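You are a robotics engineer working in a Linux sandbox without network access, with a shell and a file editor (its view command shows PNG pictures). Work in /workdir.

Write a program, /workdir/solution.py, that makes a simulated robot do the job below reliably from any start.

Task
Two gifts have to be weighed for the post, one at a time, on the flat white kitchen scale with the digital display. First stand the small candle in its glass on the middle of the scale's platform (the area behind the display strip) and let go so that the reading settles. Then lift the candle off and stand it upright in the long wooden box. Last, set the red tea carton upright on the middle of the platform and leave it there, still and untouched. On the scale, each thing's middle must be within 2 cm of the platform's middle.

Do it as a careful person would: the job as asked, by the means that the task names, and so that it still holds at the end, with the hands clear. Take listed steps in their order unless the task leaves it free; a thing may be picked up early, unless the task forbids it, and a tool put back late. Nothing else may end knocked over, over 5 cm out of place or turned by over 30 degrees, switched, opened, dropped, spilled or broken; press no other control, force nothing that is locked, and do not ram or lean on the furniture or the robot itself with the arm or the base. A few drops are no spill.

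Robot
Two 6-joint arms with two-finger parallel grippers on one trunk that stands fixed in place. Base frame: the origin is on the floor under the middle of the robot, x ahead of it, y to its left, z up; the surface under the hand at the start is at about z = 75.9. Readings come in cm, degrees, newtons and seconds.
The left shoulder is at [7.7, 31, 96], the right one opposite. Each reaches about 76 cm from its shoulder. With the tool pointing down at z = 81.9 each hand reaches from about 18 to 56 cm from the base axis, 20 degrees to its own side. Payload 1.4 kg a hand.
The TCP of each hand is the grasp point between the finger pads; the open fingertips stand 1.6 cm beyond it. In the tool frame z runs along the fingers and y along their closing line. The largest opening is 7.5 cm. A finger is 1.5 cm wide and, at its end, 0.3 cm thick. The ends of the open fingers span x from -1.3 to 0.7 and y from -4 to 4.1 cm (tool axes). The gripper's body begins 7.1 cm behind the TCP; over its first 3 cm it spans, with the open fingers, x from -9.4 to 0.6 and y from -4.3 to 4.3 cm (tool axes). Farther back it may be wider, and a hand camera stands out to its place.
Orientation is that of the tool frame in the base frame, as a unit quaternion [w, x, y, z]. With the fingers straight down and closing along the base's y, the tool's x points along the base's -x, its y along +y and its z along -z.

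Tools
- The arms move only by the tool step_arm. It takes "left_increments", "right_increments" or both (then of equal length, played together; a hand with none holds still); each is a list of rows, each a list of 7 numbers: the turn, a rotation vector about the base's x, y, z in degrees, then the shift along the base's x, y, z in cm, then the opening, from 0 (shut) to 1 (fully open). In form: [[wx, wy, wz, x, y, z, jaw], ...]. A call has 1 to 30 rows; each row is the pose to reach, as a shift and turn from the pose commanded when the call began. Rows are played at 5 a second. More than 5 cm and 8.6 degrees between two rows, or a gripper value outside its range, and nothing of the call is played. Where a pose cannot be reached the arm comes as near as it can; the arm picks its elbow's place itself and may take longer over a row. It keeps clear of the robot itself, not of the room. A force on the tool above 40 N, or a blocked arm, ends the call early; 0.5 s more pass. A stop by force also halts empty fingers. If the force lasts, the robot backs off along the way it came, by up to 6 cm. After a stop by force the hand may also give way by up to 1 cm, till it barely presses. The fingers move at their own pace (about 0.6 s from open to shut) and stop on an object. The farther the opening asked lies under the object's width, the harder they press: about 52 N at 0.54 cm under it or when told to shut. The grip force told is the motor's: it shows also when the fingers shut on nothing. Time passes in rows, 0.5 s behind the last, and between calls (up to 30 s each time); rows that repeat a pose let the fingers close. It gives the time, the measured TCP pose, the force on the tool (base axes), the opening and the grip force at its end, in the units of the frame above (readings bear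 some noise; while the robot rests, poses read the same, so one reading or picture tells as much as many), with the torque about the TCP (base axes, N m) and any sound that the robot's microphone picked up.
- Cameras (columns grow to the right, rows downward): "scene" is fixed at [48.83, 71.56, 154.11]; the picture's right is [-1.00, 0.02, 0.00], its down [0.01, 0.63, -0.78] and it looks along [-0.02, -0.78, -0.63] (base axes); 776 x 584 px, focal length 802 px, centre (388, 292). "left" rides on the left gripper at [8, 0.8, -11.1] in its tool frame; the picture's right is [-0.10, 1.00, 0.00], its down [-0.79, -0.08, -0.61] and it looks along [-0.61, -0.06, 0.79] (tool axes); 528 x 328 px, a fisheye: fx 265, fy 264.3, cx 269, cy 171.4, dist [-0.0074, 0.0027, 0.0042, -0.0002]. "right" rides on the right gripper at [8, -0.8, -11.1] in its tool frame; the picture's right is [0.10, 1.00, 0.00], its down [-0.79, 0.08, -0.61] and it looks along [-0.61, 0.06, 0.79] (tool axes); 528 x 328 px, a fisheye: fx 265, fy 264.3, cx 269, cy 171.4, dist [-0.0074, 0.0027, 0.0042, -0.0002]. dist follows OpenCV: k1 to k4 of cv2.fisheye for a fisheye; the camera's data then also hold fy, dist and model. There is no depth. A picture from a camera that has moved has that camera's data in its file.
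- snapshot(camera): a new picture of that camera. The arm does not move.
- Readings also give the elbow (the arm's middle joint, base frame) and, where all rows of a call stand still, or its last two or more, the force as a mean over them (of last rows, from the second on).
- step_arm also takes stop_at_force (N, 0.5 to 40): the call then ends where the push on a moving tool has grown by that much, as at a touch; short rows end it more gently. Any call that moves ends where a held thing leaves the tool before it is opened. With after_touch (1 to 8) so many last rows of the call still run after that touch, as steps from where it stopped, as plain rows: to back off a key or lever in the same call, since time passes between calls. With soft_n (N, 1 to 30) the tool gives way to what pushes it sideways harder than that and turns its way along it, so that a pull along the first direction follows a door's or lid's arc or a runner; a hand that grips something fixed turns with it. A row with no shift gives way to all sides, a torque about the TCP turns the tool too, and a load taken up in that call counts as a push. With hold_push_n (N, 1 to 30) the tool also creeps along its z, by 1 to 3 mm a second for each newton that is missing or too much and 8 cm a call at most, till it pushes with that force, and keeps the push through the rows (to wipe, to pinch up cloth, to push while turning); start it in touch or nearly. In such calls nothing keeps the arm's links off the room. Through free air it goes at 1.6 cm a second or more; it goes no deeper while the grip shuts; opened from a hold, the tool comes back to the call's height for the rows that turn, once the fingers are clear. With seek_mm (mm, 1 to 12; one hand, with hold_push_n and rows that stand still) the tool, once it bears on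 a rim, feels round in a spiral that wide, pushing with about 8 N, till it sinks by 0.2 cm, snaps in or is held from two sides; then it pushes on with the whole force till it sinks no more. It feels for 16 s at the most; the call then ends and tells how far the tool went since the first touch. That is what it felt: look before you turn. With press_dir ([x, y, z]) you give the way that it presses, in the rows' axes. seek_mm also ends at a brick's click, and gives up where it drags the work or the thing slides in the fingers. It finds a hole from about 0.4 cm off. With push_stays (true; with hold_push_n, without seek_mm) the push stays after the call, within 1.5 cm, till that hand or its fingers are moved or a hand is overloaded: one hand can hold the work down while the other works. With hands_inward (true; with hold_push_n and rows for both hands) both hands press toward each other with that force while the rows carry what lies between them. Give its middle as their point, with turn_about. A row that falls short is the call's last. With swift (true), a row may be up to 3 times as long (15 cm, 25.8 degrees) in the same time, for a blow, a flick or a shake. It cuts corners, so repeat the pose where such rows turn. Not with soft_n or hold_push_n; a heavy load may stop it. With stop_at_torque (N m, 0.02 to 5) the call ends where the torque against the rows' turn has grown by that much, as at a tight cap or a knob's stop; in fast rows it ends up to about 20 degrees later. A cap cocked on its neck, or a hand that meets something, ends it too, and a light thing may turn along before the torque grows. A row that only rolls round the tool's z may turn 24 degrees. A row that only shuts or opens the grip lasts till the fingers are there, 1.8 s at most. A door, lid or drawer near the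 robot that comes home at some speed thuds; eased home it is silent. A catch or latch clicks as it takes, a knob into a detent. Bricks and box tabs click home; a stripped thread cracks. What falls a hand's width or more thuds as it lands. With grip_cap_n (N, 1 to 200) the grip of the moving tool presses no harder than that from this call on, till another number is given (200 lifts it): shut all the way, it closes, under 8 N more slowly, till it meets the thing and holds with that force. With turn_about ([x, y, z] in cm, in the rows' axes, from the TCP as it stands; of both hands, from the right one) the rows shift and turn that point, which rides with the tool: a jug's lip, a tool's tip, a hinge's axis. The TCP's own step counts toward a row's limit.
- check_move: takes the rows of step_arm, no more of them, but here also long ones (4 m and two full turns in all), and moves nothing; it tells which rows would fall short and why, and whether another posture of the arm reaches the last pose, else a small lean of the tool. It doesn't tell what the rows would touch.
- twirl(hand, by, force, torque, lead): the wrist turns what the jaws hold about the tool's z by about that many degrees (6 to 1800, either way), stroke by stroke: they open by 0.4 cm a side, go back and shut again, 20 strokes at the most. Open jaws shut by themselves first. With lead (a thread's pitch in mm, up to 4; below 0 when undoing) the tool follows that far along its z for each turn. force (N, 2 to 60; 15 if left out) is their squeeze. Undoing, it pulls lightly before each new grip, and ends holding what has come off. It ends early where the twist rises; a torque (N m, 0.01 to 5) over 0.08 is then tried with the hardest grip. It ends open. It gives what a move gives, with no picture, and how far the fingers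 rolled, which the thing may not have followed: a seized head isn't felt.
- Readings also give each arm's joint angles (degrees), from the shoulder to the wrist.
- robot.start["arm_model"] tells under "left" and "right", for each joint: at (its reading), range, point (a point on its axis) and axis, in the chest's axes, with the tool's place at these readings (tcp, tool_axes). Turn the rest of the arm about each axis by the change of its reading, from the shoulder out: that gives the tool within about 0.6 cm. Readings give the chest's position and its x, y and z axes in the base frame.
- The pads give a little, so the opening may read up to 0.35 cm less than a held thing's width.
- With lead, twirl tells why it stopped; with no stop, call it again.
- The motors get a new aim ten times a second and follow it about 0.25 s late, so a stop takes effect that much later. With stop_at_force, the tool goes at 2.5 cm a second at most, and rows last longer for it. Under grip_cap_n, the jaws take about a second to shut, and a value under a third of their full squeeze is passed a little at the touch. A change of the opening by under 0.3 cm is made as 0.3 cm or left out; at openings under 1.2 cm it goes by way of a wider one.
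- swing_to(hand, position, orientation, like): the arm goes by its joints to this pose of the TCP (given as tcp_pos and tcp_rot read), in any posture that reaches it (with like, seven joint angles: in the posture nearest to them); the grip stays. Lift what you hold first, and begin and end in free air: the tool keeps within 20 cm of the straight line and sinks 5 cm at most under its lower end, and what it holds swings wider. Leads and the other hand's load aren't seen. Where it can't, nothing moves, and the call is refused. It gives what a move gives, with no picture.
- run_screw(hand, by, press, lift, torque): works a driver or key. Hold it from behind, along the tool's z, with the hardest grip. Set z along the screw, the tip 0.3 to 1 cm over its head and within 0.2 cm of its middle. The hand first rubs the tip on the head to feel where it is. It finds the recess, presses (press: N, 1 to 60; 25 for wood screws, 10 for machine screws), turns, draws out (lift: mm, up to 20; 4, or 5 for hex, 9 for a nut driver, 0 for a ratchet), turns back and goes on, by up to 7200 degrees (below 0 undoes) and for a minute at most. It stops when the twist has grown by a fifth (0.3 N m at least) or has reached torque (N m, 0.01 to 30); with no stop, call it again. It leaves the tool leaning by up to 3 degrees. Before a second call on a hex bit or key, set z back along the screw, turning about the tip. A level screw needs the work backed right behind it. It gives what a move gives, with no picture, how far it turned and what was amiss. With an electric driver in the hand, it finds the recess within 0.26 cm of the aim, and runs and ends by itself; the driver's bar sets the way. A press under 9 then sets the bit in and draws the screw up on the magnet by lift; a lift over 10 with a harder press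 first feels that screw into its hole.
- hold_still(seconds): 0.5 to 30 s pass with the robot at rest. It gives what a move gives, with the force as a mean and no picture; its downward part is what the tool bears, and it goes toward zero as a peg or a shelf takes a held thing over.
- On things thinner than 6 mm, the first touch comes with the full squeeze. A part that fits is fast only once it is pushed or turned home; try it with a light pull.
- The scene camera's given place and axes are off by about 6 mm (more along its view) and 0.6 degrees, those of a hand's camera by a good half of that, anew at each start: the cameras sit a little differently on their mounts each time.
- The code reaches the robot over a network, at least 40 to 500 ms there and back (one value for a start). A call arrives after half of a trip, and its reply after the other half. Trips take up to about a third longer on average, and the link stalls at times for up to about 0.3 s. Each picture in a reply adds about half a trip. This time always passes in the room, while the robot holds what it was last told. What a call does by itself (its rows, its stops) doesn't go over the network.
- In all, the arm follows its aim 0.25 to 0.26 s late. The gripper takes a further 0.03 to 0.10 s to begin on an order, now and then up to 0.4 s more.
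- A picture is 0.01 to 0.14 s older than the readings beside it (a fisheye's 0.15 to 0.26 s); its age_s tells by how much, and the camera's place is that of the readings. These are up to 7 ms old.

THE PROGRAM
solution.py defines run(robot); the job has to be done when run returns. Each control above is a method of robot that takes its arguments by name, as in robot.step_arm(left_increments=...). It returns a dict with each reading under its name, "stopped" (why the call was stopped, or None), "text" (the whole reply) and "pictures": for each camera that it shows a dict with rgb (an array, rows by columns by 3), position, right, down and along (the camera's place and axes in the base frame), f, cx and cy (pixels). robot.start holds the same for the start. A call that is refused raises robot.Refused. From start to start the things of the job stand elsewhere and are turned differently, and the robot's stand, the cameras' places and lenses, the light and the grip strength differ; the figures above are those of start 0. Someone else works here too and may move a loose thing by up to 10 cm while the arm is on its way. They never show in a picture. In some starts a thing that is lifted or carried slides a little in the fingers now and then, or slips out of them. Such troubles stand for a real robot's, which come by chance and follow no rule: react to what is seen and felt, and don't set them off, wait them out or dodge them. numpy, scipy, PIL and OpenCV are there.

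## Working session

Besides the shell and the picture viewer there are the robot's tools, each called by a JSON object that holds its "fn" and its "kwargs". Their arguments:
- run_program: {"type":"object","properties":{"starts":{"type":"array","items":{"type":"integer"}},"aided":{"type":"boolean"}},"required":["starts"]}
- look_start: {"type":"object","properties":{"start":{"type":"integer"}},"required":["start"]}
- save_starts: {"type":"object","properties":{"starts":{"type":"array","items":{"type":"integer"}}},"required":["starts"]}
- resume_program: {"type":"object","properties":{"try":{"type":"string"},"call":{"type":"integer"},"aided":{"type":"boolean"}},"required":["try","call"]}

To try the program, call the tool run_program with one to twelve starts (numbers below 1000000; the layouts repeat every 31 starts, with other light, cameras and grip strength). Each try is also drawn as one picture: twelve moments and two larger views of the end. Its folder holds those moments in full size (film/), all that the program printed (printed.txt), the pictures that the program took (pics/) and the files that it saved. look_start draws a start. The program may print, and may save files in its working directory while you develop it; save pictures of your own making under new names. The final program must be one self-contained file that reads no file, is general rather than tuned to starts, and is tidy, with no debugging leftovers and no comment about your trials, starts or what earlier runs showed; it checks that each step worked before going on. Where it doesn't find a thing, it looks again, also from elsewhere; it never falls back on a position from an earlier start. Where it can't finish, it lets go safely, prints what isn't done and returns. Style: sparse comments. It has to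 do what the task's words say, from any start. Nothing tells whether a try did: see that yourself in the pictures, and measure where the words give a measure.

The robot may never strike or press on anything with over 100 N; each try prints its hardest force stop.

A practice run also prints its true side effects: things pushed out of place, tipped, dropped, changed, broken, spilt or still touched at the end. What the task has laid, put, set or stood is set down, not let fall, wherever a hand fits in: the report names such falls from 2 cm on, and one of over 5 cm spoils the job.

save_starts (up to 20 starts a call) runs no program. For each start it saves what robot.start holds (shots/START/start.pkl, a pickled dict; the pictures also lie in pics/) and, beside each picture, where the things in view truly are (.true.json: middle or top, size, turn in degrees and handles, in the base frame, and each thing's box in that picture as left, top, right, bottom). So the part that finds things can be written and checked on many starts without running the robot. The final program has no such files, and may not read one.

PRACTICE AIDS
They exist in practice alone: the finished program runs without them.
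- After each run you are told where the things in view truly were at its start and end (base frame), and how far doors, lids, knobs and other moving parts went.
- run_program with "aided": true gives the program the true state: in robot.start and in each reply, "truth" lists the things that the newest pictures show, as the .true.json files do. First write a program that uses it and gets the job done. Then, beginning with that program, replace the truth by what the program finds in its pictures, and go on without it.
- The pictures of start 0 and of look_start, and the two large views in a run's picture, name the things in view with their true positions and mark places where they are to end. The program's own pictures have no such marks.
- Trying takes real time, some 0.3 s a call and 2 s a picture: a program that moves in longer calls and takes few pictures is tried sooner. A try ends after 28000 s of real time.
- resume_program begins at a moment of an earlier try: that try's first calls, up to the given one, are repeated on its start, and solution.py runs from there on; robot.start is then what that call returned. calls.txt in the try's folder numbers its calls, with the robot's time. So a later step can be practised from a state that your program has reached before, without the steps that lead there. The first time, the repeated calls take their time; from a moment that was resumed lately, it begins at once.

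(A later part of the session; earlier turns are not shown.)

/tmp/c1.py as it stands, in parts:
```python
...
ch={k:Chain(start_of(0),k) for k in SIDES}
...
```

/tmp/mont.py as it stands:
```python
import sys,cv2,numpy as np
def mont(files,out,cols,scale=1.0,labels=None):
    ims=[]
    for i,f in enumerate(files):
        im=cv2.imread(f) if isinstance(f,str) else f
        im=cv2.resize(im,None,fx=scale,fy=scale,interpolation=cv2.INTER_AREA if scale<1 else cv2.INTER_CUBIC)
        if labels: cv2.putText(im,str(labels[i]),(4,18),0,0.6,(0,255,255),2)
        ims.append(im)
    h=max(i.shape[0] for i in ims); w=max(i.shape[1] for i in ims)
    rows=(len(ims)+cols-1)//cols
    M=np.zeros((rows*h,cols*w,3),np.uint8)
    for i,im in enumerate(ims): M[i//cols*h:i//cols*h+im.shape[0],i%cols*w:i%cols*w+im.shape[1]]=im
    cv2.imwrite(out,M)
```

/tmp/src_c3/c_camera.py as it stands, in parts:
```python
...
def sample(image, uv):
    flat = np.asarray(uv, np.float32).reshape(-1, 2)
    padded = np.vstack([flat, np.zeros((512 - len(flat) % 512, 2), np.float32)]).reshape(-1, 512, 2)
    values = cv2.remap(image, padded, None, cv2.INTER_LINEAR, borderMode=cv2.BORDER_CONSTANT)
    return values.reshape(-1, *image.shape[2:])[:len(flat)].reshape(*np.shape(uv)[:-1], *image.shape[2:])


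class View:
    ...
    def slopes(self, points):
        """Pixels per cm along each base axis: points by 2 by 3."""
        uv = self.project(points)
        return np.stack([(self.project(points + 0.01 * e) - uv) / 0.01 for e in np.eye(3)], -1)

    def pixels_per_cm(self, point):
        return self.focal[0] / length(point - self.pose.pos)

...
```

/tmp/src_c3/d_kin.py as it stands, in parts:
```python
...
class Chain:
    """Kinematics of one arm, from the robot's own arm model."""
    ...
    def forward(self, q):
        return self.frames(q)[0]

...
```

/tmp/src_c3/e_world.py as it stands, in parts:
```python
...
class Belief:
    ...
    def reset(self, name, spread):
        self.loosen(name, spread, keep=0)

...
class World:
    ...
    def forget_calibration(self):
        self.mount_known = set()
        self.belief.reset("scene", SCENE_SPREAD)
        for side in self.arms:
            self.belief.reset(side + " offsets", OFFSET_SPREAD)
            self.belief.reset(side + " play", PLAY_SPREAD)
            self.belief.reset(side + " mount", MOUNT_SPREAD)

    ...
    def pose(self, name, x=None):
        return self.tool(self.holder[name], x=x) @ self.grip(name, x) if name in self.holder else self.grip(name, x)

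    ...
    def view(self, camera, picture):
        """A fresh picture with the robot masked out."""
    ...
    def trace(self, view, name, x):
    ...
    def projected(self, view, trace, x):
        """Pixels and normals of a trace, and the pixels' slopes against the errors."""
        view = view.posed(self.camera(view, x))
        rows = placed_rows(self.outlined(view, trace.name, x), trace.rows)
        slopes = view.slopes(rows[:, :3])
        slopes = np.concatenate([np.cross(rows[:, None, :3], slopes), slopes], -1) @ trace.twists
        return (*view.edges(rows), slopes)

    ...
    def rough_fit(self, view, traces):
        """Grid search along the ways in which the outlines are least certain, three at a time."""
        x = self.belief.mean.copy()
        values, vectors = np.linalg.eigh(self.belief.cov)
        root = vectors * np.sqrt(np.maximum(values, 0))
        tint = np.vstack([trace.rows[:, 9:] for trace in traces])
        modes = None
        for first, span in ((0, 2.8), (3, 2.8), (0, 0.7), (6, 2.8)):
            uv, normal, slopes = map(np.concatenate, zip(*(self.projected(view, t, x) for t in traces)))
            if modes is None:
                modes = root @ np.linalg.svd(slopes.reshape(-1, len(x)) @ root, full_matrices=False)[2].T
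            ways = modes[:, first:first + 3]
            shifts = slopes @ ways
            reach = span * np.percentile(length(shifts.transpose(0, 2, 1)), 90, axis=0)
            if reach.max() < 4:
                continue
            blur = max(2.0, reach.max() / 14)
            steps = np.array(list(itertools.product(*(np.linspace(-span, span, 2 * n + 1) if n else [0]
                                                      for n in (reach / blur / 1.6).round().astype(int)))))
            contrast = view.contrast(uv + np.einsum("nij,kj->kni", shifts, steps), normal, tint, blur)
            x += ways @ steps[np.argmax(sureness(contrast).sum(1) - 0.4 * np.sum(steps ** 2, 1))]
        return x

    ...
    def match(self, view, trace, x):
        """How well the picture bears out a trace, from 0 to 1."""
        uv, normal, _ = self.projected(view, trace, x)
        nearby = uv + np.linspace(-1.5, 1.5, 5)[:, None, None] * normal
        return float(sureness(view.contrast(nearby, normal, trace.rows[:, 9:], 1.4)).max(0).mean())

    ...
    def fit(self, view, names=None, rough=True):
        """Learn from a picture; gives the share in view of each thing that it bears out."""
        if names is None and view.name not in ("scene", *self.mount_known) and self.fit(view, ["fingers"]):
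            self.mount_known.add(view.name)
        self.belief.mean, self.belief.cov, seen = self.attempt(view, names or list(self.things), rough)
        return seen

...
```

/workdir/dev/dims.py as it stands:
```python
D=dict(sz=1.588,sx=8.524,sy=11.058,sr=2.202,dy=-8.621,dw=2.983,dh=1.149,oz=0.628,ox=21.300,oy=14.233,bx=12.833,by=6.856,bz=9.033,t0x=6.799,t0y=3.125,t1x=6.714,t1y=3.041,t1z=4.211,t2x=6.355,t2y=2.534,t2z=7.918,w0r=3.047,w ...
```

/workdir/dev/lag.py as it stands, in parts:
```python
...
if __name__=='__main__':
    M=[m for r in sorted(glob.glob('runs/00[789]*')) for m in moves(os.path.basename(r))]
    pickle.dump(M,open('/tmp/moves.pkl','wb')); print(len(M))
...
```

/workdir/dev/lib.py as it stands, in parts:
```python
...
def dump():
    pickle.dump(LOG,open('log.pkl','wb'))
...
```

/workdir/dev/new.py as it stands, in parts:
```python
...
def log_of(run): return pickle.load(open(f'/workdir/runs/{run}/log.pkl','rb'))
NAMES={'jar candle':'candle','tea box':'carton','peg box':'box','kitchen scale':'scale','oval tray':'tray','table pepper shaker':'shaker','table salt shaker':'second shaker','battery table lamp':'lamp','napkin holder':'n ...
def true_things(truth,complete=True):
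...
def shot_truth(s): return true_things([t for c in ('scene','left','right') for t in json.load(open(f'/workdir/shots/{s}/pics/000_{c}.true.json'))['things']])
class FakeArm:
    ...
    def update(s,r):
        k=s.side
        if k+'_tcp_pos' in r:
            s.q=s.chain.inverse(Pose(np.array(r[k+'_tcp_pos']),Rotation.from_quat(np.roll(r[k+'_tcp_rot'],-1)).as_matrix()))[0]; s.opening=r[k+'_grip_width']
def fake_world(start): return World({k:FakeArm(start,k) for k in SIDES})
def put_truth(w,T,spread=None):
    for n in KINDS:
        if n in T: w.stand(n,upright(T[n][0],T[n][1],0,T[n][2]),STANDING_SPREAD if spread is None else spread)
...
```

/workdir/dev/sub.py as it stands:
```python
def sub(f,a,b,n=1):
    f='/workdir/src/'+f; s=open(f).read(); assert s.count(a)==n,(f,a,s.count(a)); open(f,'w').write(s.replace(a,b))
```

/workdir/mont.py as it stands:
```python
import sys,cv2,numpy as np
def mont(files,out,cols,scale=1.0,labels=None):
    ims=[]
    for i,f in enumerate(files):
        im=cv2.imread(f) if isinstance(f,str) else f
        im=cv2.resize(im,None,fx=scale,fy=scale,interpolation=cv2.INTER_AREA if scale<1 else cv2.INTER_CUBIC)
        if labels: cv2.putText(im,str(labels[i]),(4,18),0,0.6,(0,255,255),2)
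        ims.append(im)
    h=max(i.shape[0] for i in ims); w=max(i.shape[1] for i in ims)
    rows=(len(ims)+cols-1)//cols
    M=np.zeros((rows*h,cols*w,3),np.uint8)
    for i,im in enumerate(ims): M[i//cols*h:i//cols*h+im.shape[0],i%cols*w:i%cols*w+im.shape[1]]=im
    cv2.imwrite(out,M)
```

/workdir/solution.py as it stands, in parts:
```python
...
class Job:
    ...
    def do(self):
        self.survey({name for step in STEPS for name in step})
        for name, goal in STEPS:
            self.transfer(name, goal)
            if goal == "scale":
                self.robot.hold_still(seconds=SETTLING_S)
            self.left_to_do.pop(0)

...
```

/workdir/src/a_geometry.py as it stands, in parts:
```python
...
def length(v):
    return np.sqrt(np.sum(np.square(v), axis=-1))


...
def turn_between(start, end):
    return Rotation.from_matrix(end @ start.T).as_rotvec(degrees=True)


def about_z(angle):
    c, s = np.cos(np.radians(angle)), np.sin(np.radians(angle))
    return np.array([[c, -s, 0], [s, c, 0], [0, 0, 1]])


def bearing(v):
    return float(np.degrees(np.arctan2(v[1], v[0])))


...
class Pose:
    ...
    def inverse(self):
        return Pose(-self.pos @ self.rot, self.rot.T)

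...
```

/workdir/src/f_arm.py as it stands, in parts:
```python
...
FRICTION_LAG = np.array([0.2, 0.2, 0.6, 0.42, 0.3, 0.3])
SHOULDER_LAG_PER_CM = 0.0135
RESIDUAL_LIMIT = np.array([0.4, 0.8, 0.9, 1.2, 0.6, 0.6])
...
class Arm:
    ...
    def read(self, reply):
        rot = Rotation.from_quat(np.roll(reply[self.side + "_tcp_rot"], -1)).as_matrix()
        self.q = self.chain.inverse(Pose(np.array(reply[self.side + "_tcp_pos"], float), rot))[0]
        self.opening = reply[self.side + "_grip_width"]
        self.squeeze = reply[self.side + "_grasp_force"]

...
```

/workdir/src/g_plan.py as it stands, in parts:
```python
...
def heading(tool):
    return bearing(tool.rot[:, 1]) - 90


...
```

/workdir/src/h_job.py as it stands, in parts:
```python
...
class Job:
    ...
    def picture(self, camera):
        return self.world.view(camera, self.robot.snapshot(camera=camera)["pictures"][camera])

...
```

View /tmp/v/a.jpg

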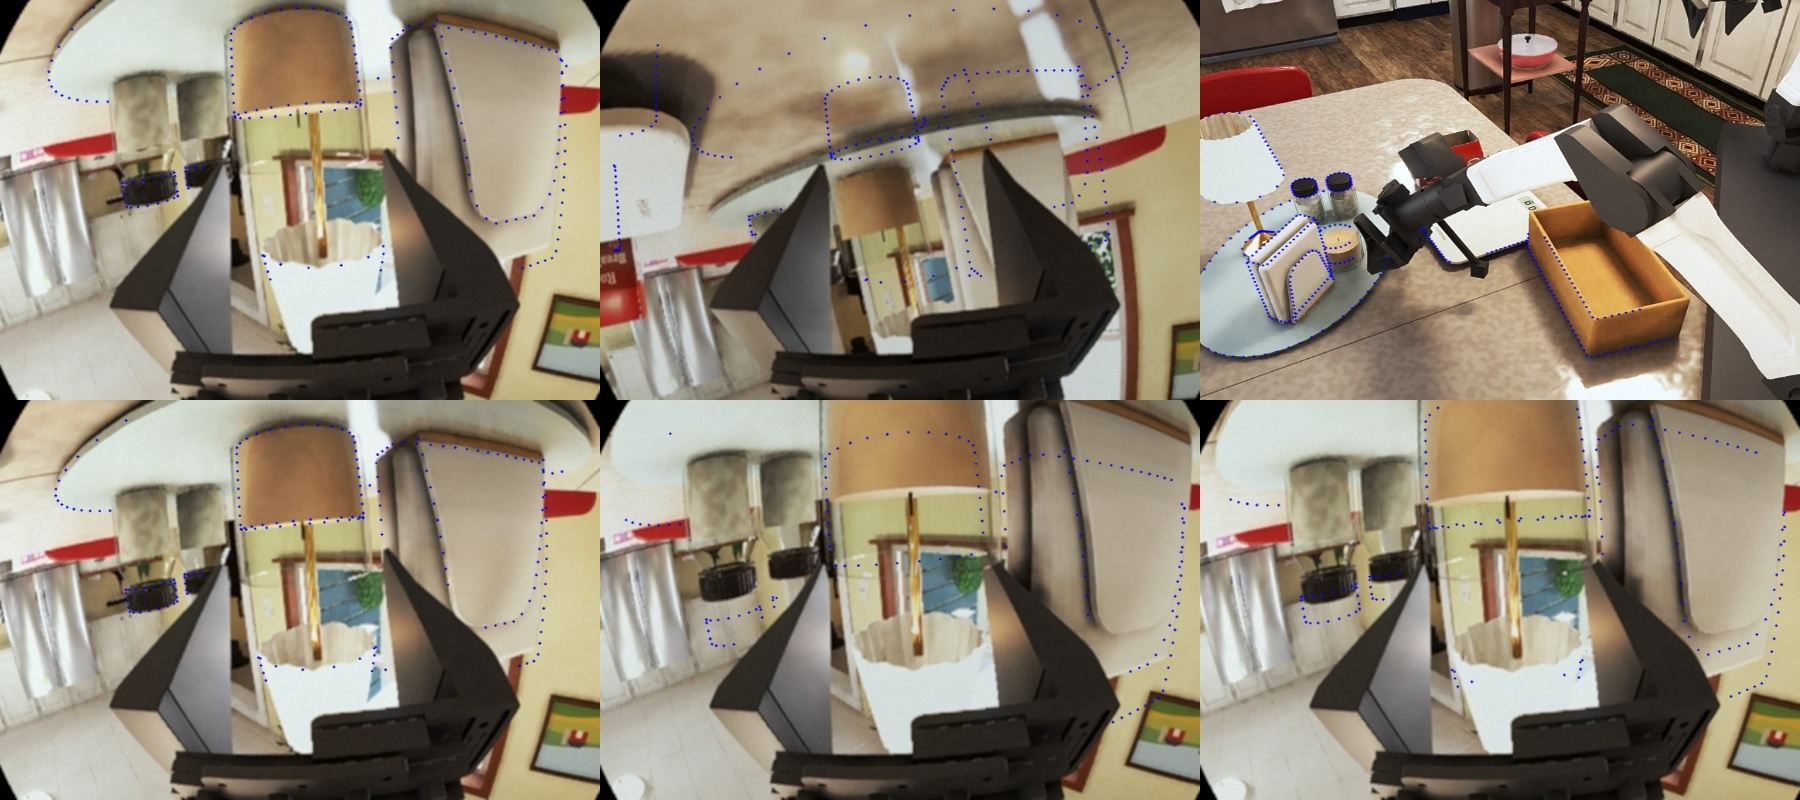

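```bash
cd /workdir && cat > /tmp/q.py <<'E'
exec(open('/workdir/dev/new.py').read())
L=log_of('010_start22'); c=Chain(L[0][1],'left')
P=lambda r,k:Pose(np.array(r[k+'_tcp_pos'],float),Rotation.from_quat(np.roll(r[k+'_tcp_rot'],-1)).as_matrix())
for i in (14,17,19,24,26,39,42,57,147,148,149):
    r=L[i][1]
    if 'left_tcp_pos' not in r: continue
    q=np.delete(r['left_joint angles'],2); p=P(r,'left'); f=c.forward(q); qi,sl=c.inverse(p)
    print(i,p.pos,q,'ik-q',qi-q,'slack %.2f'%sl,'fk-read',f.pos-p.pos,turn_between(p.rot,f.rot))
print(L[0][1]['arm_model']['left'])
E
python3 /tmp/q.py; grep -E "off|AGAIN" runs/010_start22/dev.txt | awk -F'[[ ]' '$2>=58 && $2<=175' | cut -c1-60 | paste - - - 
```

```text
14 [65.24  7.74 86.49] [ 27.   52.8  73.4  -3.3 118.4  12.7] ik-q [-0.    0.06 -0.05  0.02 -0.01  0.1 ] slack 6.82 fk-read [-0.    0.01  0.03] [ 0.07 -0.02 -0.03]
17 [69.22  7.75 84.57] [ 25.2  63.5  58.2  -0.3 117.1  12. ] ik-q [-0.02  0.02 -0.08  0.11 -0.05 -0.05] slack 3.82 fk-read [-0.   -0.01 -0.01] [-0.04 -0.05  0.05]
19 [71.62  8.1  82.52] [ 23.9  72.5  45.1   3.5 116.3  11.1] ik-q [ 0.05  0.08 -0.22  0.17  0.07  0.07] slack 1.89 fk-read [ 0.01  0.06 -0.02] [ 0.01 -0.01 -0.03]
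24 [71.84  7.66 82.89] [ 24.2  73.1  43.3   4.3 116.1  11.1] ik-q [-0.04  0.13 -0.33  0.18  0.01  0.03] slack 1.67 fk-read [-0.05 -0.03 -0.03] [ 0.02  0.02 -0.06]
26 [69.72  9.62 71.11] [ 23.1  95.1  16.7  22.4 115.   10.6] ik-q [ 0.05  1.44 -2.93  1.53  0.02 -0.05] slack -0.01 fk-read [0.01 0.05 0.01] [-0.08 -0.04  0.08]
39 [70.87  8.34 82.69] [ 24.   69.1  52.2  -1.  116.5  11.2] ik-q [ 0.06 -0.08  0.1   0.    0.03  0.01] slack 2.89 fk-read [ 0.05  0.06 -0.03] [-0.02 -0.01  0.04]
42 [73.51  8.6  80.61] [ 22.7  82.4  29.5   8.9 115.2  10.6] ik-q [ 0.03  0.15 -0.4   0.15  0.    0.04] slack 0.46 fk-read [-0.03  0.07 -0.07] [0.07 0.09 0.02]
57 [73.7   8.55 81.95] [ 22.6  80.3  31.4   7.8 114.8  10.6] ik-q [ 0.02  0.1  -0.19  0.11 -0.03 -0.01] slack 0.60 fk-read [0.01 0.04 0.01] [-0.01 -0.03  0.06]
147 [74.06  8.42 81.28] [ 23.   79.6  37.6  -1.9 116.1   8.7] ik-q [-0.02  0.08 -0.14  0.14 -0.07 -0.01] slack 1.10 fk-read [0.   0.   0.03] [-0.02 -0.08  0.06]
149 [74.18  8.45 81.23] [ 22.9  80.1  36.7  -1.5 115.9   8.5] ik-q [ 0.    0.13 -0.27  0.17 -0.    0.05] slack 1.01 fk-read [-0.01  0.02  0.01] [ 0.02 -0.04 -0.  ]
{'at': [30.37, 14.63, 0.0, 84.34, 81.79, 90.31, 30.09], 'range': [[-148.0, 173.0], [-88.0, 118.0], [0.0, 0.0], [2.0, 175.0], [-88.0, 88.0], [2.0, 178.0], [-118.0, 118.0]], 'point': [[6.0, 30.0, -4.09], [7.72, 28.99, 0.0], [7.72, 28.99, 0.0], [13.48, 25.62, 25.54], [35.16, 12.91, 27.65], [38.49, 10.96, 20.2], [35.05, 13.0, 16.73]], 'axis': [[0.0, 0.0, -1.0], [0.5056, 0.8628, 0.0], [0.0, 0.0, 0.0], [0.5056, 0.8628, 0.0], [0.5056, 0.8628, 0.0], [0.8627, -0.5055, -0.0132], [0.0087, -0.0113, 0.9999]], 'slides': [False, False, False, False, False, False, False], 'tcp': [30.54, 13.17, 3.66], 'tool_axes': [[-1.0, 0.0048, 0.0087], [0.0049, 0.9999, 0.0112], [-0.0087, 0.0113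, -0.9999]]}
[58 t135] off [ 1.74  0.49 -0.12]	[63 t142] off [-0.32 -0.25  2.95]	[65 t145] off [ 0.09 -0.05  2.93]
[67 t148] off [2.08 0.58 0.53]	[69 t151] off [-1.61 -0.43  2.76]	[73 t156] off [0.65 0.19 2.77]
[75 t159] off [-0.58  0.52 -0.38]	[78 t164] off [-0.58 -0.49  3.3 ]	[82 t168] off [-0.02 -0.07  3.13]
[83 t171] AGAIN the fingers do not get round the candle	[89 t180] off [ 5.23  0.45 10.27]	[91 t184] off [2.33 0.52 5.95]
[96 t191] off [1.34 0.14 2.94]	[98 t194] off [1.03 0.1  0.38]	[102 t199] off [ 1.07 -0.04  2.44]
[104 t202] off [ 0.91  0.26 -0.03]	[107 t207] off [ 0.73 -0.09  2.83]	[109 t210] off [2.2  0.62 0.38]
[112 t215] off [1.22 0.05 2.59]	[114 t218] off [2.18 0.5  0.24]	[117 t222] off [1.47 0.11 2.53]
[119 t225] off [1.08 0.16 0.55]	[120 t228] AGAIN the fingers do not get round the candle	[126 t236] off [ 4.1   0.43 10.34]
[128 t241] off [2.3  0.13 5.83]	[131 t245] off [ 0.92 -0.08  2.96]	[133 t248] off [1.42 0.09 0.33]
[137 t254] off [ 1.   -0.09  2.58]	[139 t257] off [1.49 0.31 0.4 ]	[141 t260] off [ 0.11 -0.29  2.67]
[146 t267] off [1.72 0.25 2.75]	[148 t270] off [0.26 0.07 0.56]	[150 t276] AGAIN stopped in row 6 (left hand): the held thin
[157 t286] off [ 2.07 -0.39 10.13]	[161 t292] off [ 1.71 -0.11  5.66]	[163 t295] off [ 0.65 -0.13  2.85]
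[165 t298] off [0.78 0.16 0.26]	[167 t301] off [-0.58 -0.09 -0.3 ]	
```

```bash
cd /workdir && cat > /tmp/q.py <<'E'
exec(open('/workdir/dev/new.py').read())
VERBOSE=False
L=log_of('010_start22'); w=fake_world(L[0][1]); T=shot_truth(22)
for i,(tag,r) in enumerate(L[:170]):
    for a in w.arms.values(): a.update(r)
    T.update(true_things(r.get('truth',[]),False))
    if tag=='snapshot' and 'left' in r['pictures'] and i in (4,5,7,15,18,23,25,28,34,38,41,43,45,56,58,67,75,98,109,148,165,167):
        best=None
        for k,pitch in enumerate((0,-6,6)):
            w.things.clear(); w.forget_calibration(); put_truth(w,T,np.full(6,1e-3))
            w.belief.reset('left offsets',np.full(6,1e-3)); w.belief.reset('left play',np.full(6,1e-3)); w.belief.reset('left mount',[1.5,2.5,1.5,.8,.8,.8])
            w.belief.mean[w.belief.slots['left mount']]=[0,pitch,0,0,0,0]
            v=w.view('left',r['pictures']['left']); seen=w.fit(v,list(w.things)); sc=sum(m*s for m,s in v.matches.values())
            if best is None or sc>best[0]: best=sc,v.pose,v.given,dict(v.matches)
        sc,p,g,m=best
        print(i,np.round(w.arms['left'].q),'given',g.pos,'true-given',p.pos-g.pos,turn_between(g.rot,p.rot),'%.1f'%sc)
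E
python3 /tmp/q.py
```

```text
5 [32.  1. 91. 78. 89. -1.] given [ 21.15  21.78 112.6 ] true-given [-0.24 -1.14 -0.71] [-2.67 -3.68  1.8 ] 3.0
7 [ 31. -25. 118.  49.  90.   0.] given [ 18.22  23.52 106.86] true-given [-0.04 -1.14  0.26] [-3.48 -3.15  1.3 ] 5.0
15 [ 27.  53.  73.  -3. 118.  13.] given [51.68  7.74 84.84] true-given [ 0.01 -0.18  0.91] [-3.15 -3.97 -0.04] 2.9
18 [ 25.  64.  58.  -0. 117.  12.] given [55.66  7.68 82.67] true-given [-0.27 -0.55  1.05] [-2.94 -3.8  -0.04] 2.6
23 [ 24.  72.  45.   4. 116.  11.] given [58.06  7.79 80.73] true-given [-0.27 -0.19  0.78] [-2.35 -4.78 -0.26] 2.2
25 [ 24.  73.  43.   4. 116.  11.] given [58.29  7.61 80.9 ] true-given [-0.33 -0.18  0.93] [-2.75 -4.25  0.06] 2.3
28 [ 25.  62.  58.  12. 117.  12.] given [52.29  9.39 83.47] true-given [-2.67  0.63 -2.25] [0.02 2.9  1.73] 1.4
34 [ 28.  50.  80. -10. 120.  14.] given [51.06  7.18 84.98] true-given [-0.03 -0.21  1.01] [-3.27 -4.09 -0.09] 2.7
38 [ 26.  61.  66.  -6. 118.  12.] given [54.28  8.06 81.46] true-given [-0.1  -0.5   1.09] [-3.17 -3.77 -0.26] 2.8
41 [ 24.  69.  53.  -1. 116.  11.] given [57.09  8.44 80.38] true-given [-0.25 -0.56  0.73] [-2.46 -4.95  0.03] 2.4
43 [ 23.  83.  29.   9. 115.  11.] given [59.99  8.45 78.73] true-given [ 0.47 -0.92  0.58] [  1.75 -10.93  -1.27] 0.8
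45 [ 28.  51.  82. -10. 119.  13.] given [49.81  7.84 82.92] true-given [-0.72 -0.01  0.1 ] [-2.15 -2.28  0.61] 3.0
56 [ 24.  68.  54.  -2. 116.  11.] given [57.01  8.54 80.53] true-given [-0.16 -0.45  0.98] [-2.81 -4.12 -0.24] 2.4
58 [ 23.  80.  31.   8. 115.  11.] given [60.06  8.51 79.61] true-given [ 0.12 -0.67  1.91] [-2.83 -6.71 -0.29] 1.5
67 [ 23.  80.  31.   7. 115.  10.] given [60.12  8.25 79.88] true-given [-0.21 -0.61  1.32] [-2.29 -7.12 -0.23] 1.8
75 [ 23.  83.  28.  11. 115.  10.] given [59.98  8.22 79.18] true-given [ 0.45 -1.13  0.65] [ 1.89 -8.84  0.22] 0.7
98 [ 23.  82.  33.  -0. 117.   8.] given [61.24  8.23 78.32] true-given [-0.58 -0.44  1.33] [-2.87 -3.87  0.03] 2.3
109 [ 23.  80.  34.  -2. 116.   8.] given [61.7   7.86 79.34] true-given [-0.61 -0.54  1.08] [-2.06 -5.04  0.19] 1.9
148 [ 23.  80.  37.  -2. 116.   9.] given [60.74  8.39 78.19] true-given [-0.68 -0.41  1.18] [-1.94 -4.06  0.02] 2.2
165 [ 23.  82.  33.   0. 116.   9.] given [60.97  8.54 77.8 ] true-given [-0.36 -0.49  1.75] [-3.15 -3.38 -0.26] 1.9
167 [ 23.  84.  30.   2. 116.   8.] given [60.97  8.59 77.05] true-given [-0.86 -0.06  1.19] [-1.84 -4.03 -0.79] 1.1
```

```bash
cd /workdir && cat > /tmp/q.py <<'E'
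exec(open('/workdir/dev/new.py').read())
import re
for run in sorted(glob.glob('runs/0[01][0789]*')):
    txt=open(run+'/dev.txt').read().split('\n') if os.path.exists(run+'/dev.txt') else []
    out=[]; errs={}
    L=None
    for i,l in enumerate(txt):
        m=re.match(r'\[(\d+) t\d+\] +(\w+) true \[(.*?)\] tilt \d+ err \[(.*?)\]',l)
        if m: errs[m[2]]=np.array(m[4].split(),float); errs[m[2]+'t']=np.array(m[3].split(),float)
        m=re.match(r'\[(\d+) t\d+\] off \[(.*?)\]',l)
        if m and np.all(np.abs(np.array(m[2].split(),float))<(.6,.4,.6)) and 'candle' in errs:
            L=L or log_of(os.path.basename(run)); k=int(m[1]); r=L[k+1][1]
            if 'kw' not in r or 'grip_cap_n' not in r['kw'] or r['kw']['grip_cap_n']!=40: continue
            s='left' if 'left_increments' in r['kw'] else 'right'; c=Chain(L[0][1],s); q=np.delete(r[s+'_joint angles'],2); h=about_z(heading(c.forward(q)))
            out.append('%s el %.0f p %.0f rel %s'%(s[0],q[2],bearing(-c.forward(q).rot[2,[2,0]]),((errs['candle']-errs['scale'])@h)[:2]))
    print(run[5:],' | '.join(out[:2]))
E
python3 /tmp/q.py
```

```text
007_start0 l el 46 p 67 rel [-0.08  0.29] | r el 47 p 19 rel [0.01 0.06]
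007_start1 r el 53 p 55 rel [-0.23 -0.06] | l el 79 p 46 rel [-0.14 -0.05]
007_start2 l el 42 p 66 rel [-0.07  0.01] | l el 44 p 37 rel [-0.07  0.04]
007_start4 l el 42 p 73 rel [-0.14 -0.04] | r el 53 p 33 rel [-0.08  0.05]
008_start10 r el 51 p 56 rel [-0.34 -0.02] | l el 86 p 49 rel [-0.19 -0.06]
008_start11 l el 42 p 66 rel [-0.03  0.08] | l el 48 p 35 rel [-0.11  0.06]
008_start12 r el 48 p 52 rel [-0.13 -0.03] | l el 89 p 52 rel [-0.13  0.15]
008_start13 l el 42 p 66 rel [-0.31  0.25] | r el 62 p 24 rel [-0.13  0.02]
008_start14 r el 51 p 55 rel [0.04 0.18] | l el 89 p 53 rel [-0.27  0.2 ]
008_start15 l el 40 p 66 rel [-0.2  0.1] | r el 50 p 19 rel [-0.13 -0.02]
008_start3 l el 42 p 60 rel [ 0.06 -0.15] | r el 60 p 21 rel [-0.14 -0.11]
008_start5 r el 54 p 54 rel [-0.27 -0.1 ] | l el 86 p 51 rel [-0.2   0.13]
008_start6 l el 41 p 67 rel [ 0.02 -0.  ] | l el 47 p 37 rel [-0.05  0.1 ]
008_start7 l el 35 p 58 rel [ 1.06 -0.97] | r el 67 p 26 rel [-0.12  0.03]
008_start8 l el 32 p 69 rel [ 0.23 -0.05] | r el 49 p 32 rel [-0.19  0.  ]
008_start9 r el 52 p 53 rel [-0.33 -0.13] | l el 80 p 46 rel [-0.06 -0.02]
009_start15 l el 40 p 67 rel [-0.17  0.12] | r el 50 p 19 rel [-0.07 -0.03]
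009_start16 r el 55 p 55 rel [-0.37 -0.26] | l el 92 p 53 rel [-0.04  0.04]
009_start17 r el 52 p 54 rel [-0.77 -0.37] | l el 90 p 52 rel [-0.    0.02]
009_start18 r el 51 p 52 rel [0.36 0.45]
009_start19 l el 38 p 66 rel [-0.01 -0.04] | l el 56 p 50 rel [-0.19  0.06]
009_start20 l el 43 p 67 rel [-0.04  0.22] | r el 63 p 25 rel [-0.01  0.07]
009_start21 r el 48 p 52 rel [-0.54 -0.18] | l el 76 p 43 rel [-0.01 -0.15]
009_start7 l el 36 p 56 rel [ 0.96 -1.02] | r el 70 p 26 rel [-0.21 -0.05]
010_start17 r el 53 p 54 rel [-0.75 -0.43] | l el 90 p 52 rel [-0.01 -0.05]
010_start19 l el 38 p 66 rel [-0.02 -0.02] | l el 47 p 35 rel [-0.06  0.07]
010_start22 l el 37 p 67 rel [ 0.5  -0.21] | l el 33 p 67 rel [ 0.29 -0.36]
010_start23 l el 44 p 67 rel [ 0.19 -0.03] | r el 56 p 23 rel [-0.19 -0.08]
010_start24 r el 52 p 54 rel [-0.32 -0.11] | l el 72 p 41 rel [-0.16 -0.03]
010_start25 r el 54 p 54 rel [0.15 0.08] | l el 90 p 53 rel [-0.26  0.13]
010_start26 l el 46 p 60 rel [-0.01  0.08] | l el 48 p 26 rel [-0.01  0.01]
010_start27 r el 50 p 53 rel [0.13 0.25] | l el 80 p 46 rel [-0.25  0.06]
010_start28 
010_start29 r el 55 p 55 rel [-0.17  0.02] | l el 88 p 52 rel [-0.22  0.14]
010_start30 l el 40 p 66 rel [ 0.05 -0.01] | r el 65 p 27 rel [-0.11  0.07]
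010_start7 l el 37 p 57 rel [ 0.77 -0.84] | r el 69 p 25 rel [-0.19 -0.09]
```

```bash
cd /workdir && sed -i "s#runs/00\[789\]\*#runs/0[01][0789]*#" dev/lag.py && python3 dev/lag.py && cat > /tmp/c3.py <<'E'
__name__='x'
exec(open('/tmp/c1.py').read())
def sim2(gain,k0,nmax):
    st={}; E=[]; A=[]
    for m in M:
        s=st.setdefault((m['run'],m['side']),dict(r={-1:np.zeros(6),1:np.zeros(6)},n=0,dp=np.zeros(3),dr=np.eye(3),stopped=False)); r=s['r']
        if m['stop']: s.update(n=0,dp=np.zeros(3),dr=np.eye(3),stopped=True)
        if m['skip'] or m['w']<7.3 or (m['run']=='009_start19' and m['i']>120 and m['i']<150): continue
        c=ch[m['side']]; p=c.forward(m['aims'][-1]); aim=c.inverse(Pose(p.pos+s['dp'],s['dr']@p.rot))[0]
        way=m['way']; pred=way*(FRICTION_LAG+SHOULDER_LAG_PER_CM*m['reach']*(np.arange(6)==1))+sum((way==w)*r[w] for w in (-1,1))
        e=(aim-m['q']-pred)*(way!=0)
        if m['size']<7 and m['tcp'][2]<92: (A if s['stopped'] else E).append((m['J']@e)@m['rot'])
        g=1/(s['n']+k0) if s['n']<nmax else 0; s['n']+=1
        if g:
            p2=c.forward(aim-g*e); s['dp']=p2.pos-p.pos; s['dr']=p2.rot@p.rot.T
        for w in (-1,1): r[w][:]=np.clip(r[w]+gain*(1-g)*e*(way==w),-RESIDUAL_LIMIT,RESIDUAL_LIMIT)
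    E,A=np.array(E),np.array(A); f=lambda E:np.r_[np.sqrt((E**2).mean(0)),np.percentile(np.abs(E[:,1]),95)]
    return f(E),f(A),len(E),len(A)
for a in [(1,1,0),(.4,1,0),(.2,1,0),(.4,1,1),(.4,1.3,3),(.3,1.3,99),(.15,1.3,99),(0,1.3,99),(.15,1,99),(.15,2,99)]: print(a,*sim2(*a))
E
python3 /tmp/c3.py
```

```text
2002
(1, 1, 0) [0.41 0.18 0.29 0.32] [1.05 0.19 0.16 0.39] 457 148
(0.4, 1, 0) [0.4  0.16 0.29 0.27] [1.03 0.18 0.13 0.37] 457 148
(0.2, 1, 0) [0.41 0.17 0.3  0.26] [1.04 0.17 0.13 0.35] 457 148
(0.4, 1, 1) [0.42 0.18 0.3  0.3 ] [0.71 0.16 0.14 0.3 ] 457 148
(0.4, 1.3, 3) [0.41 0.16 0.3  0.25] [0.63 0.13 0.12 0.24] 457 148
(0.3, 1.3, 99) [0.37 0.16 0.26 0.26] [0.65 0.16 0.12 0.3 ] 457 148
(0.15, 1.3, 99) [0.38 0.17 0.27 0.28] [0.66 0.17 0.13 0.33] 457 148
(0, 1.3, 99) [0.44 0.2  0.31 0.31] [0.67 0.27 0.14 0.62] 457 148
(0.15, 1, 99) [0.38 0.17 0.27 0.28] [0.65 0.17 0.13 0.33] 457 148
(0.15, 2, 99) [0.38 0.17 0.27 0.28] [0.67 0.18 0.13 0.33] 457 148
```

```bash
cd /workdir && cat > dev/replay.py <<'E'
"""replay.py RUN : runs the try's own solution.py on its logged replies"""
import os; os.environ["OMP_NUM_THREADS"]=os.environ["OPENBLAS_NUM_THREADS"]="1"
import sys,pickle,numpy as np
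run=sys.argv[1]; L=pickle.load(open(f'/workdir/runs/{run}/log.pkl','rb')); os.makedirs('/tmp/rp',exist_ok=True); os.chdir('/tmp/rp')
G={}; exec(compile(open(f'/workdir/runs/{run}/solution.py').read(),'sol','exec'),G)
class Fake:
    start=L[0][1]; Refused=KeyError; i=0
    def __getattr__(s,k):
        def call(**kw):
            Fake.i+=1; assert L[Fake.i][0]==k,(Fake.i,k); return L[Fake.i][1]
        return call
if __name__=='__main__':
    job=G['Job'](G['Spy'](Fake()))
    try: job.do()
    except Exception:
        tb=sys.exc_info()[2]
        while tb.tb_next and tb.tb_frame.f_code.co_name!='rough_fit': tb=tb.tb_next
        v=tb.tb_frame.f_locals; print(Fake.i,sys.exc_info()[1],np.isfinite(v['slopes']).all(),np.isfinite(v['root']).all(),np.abs(v['slopes']).max(),np.abs(v['root']).max())
        pickle.dump(v['slopes'].reshape(-1,len(v['x']))@v['root'],open('/tmp/svd.pkl','wb'))
E
time python3 dev/replay.py 010_start7
```

```text
Setback: the candle does not stand where it should
Setback: the candle is not where it was
100 SVD did not converge True True 19.956118359718335 7.517366382129908
real	2m17.589s
user	2m15.148s
sys	0m0.600s
```

```bash
cd /workdir && cat > /tmp/e4.py <<'E'
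exec(open('/workdir/dev/sub.py').read())
sub('e_world.py','''                modes = root @ np.linalg.svd(slopes.reshape(-1, len(x)) @ root, full_matrices=False)[2].T
''','''                effects = slopes.reshape(-1, len(x)) @ root
                modes = root @ np.linalg.eigh(effects.T @ effects)[1][:, ::-1]
''')
E
python3 /tmp/e4.py; cat > /tmp/q.py <<'E'
exec(open('/workdir/dev/new.py').read())
VERBOSE=False
ims=[]; S={}
for run in sorted(glob.glob('runs/0[01][089]*')):
    run=os.path.basename(run); L=log_of(run); w=fake_world(L[0][1]); T=shot_truth(int(run.split('start')[1])); got=0; z=0
    for i,(tag,r) in enumerate(L):
        for a in w.arms.values(): a.update(r)
        T.update(true_things(r.get('truth',[]),False))
        for t in r.get('truth',[]):
            if t['name']=='jar candle': z=t['centre'][2]
        if tag=='snapshot' and 'box' in T and length(T['candle'][:2]-T['box'][:2])<8 and z<80.2 and got<2:
            got+=1; cam=list(r['pictures'])[0]
            w.things.clear(); w.forget_calibration(); put_truth(w,T,np.full(6,.05)); v=w.view(cam,r['pictures'][cam]); w.fit(v,[n for n in w.things if n!='candle'])
            t=w.trace(v,'candle',w.belief.mean)
            if len(t.rows)<6: continue
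            uv,n,_=w.projected(v,t,w.belief.mean); px=v.pixels_per_cm(w.pose('candle').pos); d=max(2.5,.3*px)
            step=sample(v.lab,uv-d*n)-sample(v.lab,uv+d*n)
            kind=np.where(t.rows[:,9]==1,'crease',np.where(t.rows[:,2]>4.1,'top',np.where(t.rows[:,2]<.3,'foot','side')))
            for k in set(kind): S.setdefault((cam=='scene',k),[]).append(np.median(step[kind==k],0))
            c=uv.mean(0); im=cv2.getRectSubPix(v.rgb[...,::-1].copy(),(int(px*16),)*2,tuple(c)); ims.append(cv2.resize(im,(150,150),interpolation=cv2.INTER_CUBIC))
for k,v in sorted(S.items()): print(k,len(v),*np.percentile(v,[10,50,90],axis=0))
while len(ims)%11: ims.append(ims[0]*0)
cv2.imwrite('/tmp/v/a.jpg',np.vstack([np.hstack(ims[i:i+11]) for i in range(0,len(ims),11)]))
E
python3 /tmp/q.py
```

```text
(False, np.str_('crease')) 18 [ 12.9  -13.58  -4.65] [18.45 -9.86  0.76] [25.96 -0.92  6.9 ]
(False, np.str_('foot')) 2 [ -2.39  -0.55 -12.31] [ -1.44  -0.2  -10.83] [-0.49  0.15 -9.36]
(False, np.str_('side')) 18 [ 4.71 -5.52  1.15] [15.04 -0.76  6.39] [18.93  4.61 11.95]
(False, np.str_('top')) 24 [ 28.84 -13.7   -4.43] [34.74 -9.14  4.91] [55.8  -1.   10.57]
(True, np.str_('crease')) 25 [ 13.9  -17.02   2.9 ] [29.52 -7.18  5.12] [40.04 -0.76  9.02]
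(True, np.str_('foot')) 18 [-0.53  0.54 -1.42] [7.97 4.58 5.28] [19.14 11.45 13.45]
(True, np.str_('side')) 25 [ 4.43 -3.16  1.59] [13.13  3.14  7.79] [33.63  8.35 17.5 ]
(True, np.str_('top')) 26 [ 19.21 -10.34  -9.63] [34.26 -7.08  7.53] [50.97  1.21 11.7 ]
```

View /tmp/v/a.jpg

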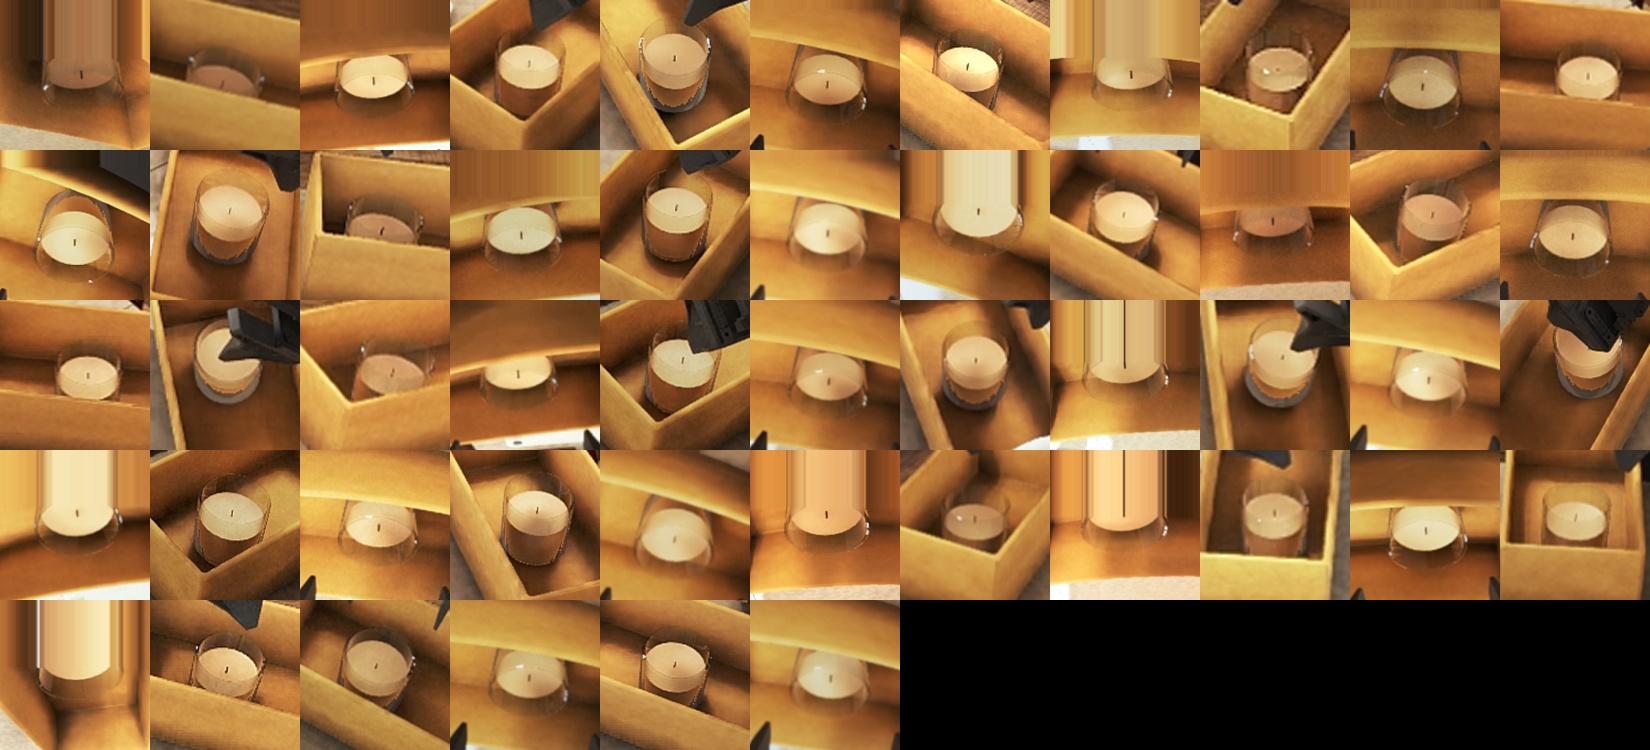

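```bash
cd /workdir && grep -h "find candle" runs/0[01][0789]*/dev.txt | sed 's/.*\] \[ *\([0-9.]*\) .*\] \[.*\] \[.*/X/;' >/dev/null; grep "find candle" runs/010_start7/dev.txt runs/009_start17/dev.txt | cut -c1-220; grep -h "find candle" runs/0[01][0789]*/dev.txt | awk -F'[][]' '{split($6,a," "); printf "%s ",a[1]}'; echo; for n in box carton scale tray lamp napkins " shaker" "second shaker"; do echo -n "$n: "; grep -h "find $(echo $n) in \['scene', " runs/0[01][0789]*/dev.txt | awk -F'[][]' '{split($6,a," "); print a[1]}' | sort -n | head -5 | paste -s; done; grep -h "MOVED candle" runs/0[01][0789]*/dev.txt | cut -c1-100
```

```text
runs/010_start7/dev.txt:[13 t32] find candle in ['scene', 'left', 'left', 'right', 'right'] [ 1.25 70.2  10.72  0.  ] [ 1.22 69.92 10.56  0.  ] [ 1.19 70.48 10.76  0.  ]
runs/010_start7/dev.txt:[79 t210] find candle in ['scene', 'left', 'left', 'right', 'right'] [ 0.17 26.4  24.28  0.  ] [ 0.06 28.16 13.32  0.  ] [ 0.02 44.24  5.    0.  ]
runs/009_start17/dev.txt:[13 t31] find candle in ['scene', 'left', 'left', 'right', 'right'] [  1.56  71.2  -16.68   0.  ] [  1.56  71.28 -16.76   0.  ] [  1.56  71.16 -16.52   0.  ]
1.32 1.11 1.44 1.65 0.86 1.24 1.29 1.28 1.2 1.26 1.25 1.29 1.35 1.17 1.21 0.97 1.18 1.26 1.26 1.56 1.07 1.23 1.27 1.36 1.25 1.57 1.23 1.18 1.02 0.99 1. 1.18 1.18 1.02 1.26 1.25 0.17 
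box: 0.98	1.12	1.13	1.14	1.15
carton: 1.32	1.32	1.36	1.41	1.42
scale: 1.29	1.45	1.47	1.48	1.5
tray: 0.51	0.56	0.56	0.57	0.57
lamp: 0.42	0.52	0.53	0.56	0.56
napkins: 0.29	0.34	0.37	0.38	0.41
 shaker: 0.46	0.77	0.87	1.12	1.17
second shaker: 0.33	0.61	0.63	0.65	0.68
[56 t149] MOVED candle [-0.34 48.43 -4.92  0.  ] [ 0.52 50.86 -4.09  0.  ]
[72 t186] MOVED candle [-0.37 47.67 -2.79  0.  ] [ 0.48 51.12 -4.53  0.  ]
[29 t90] MOVED candle [-0.2  66.28  4.97  0.  ] [ 0.43 67.18  7.32  0.  ]
[32 t94] MOVED candle [ 0.42 74.27  7.53  0.  ] [ 0.72 73.64  7.88  0.  ]
[154 t281] MOVED candle [ 0.09 75.31  7.51  0.  ] [ 0.29 74.68  7.66  0.  ]
[79 t194] MOVED candle [ 0.   31.56 15.36  0.  ] [ 0.16 33.44 23.73  0.  ]
[96 t278] MOVED candle [-0.21 26.83 24.01  0.  ] [ 0.15 33.98 20.64  0.  ]
```

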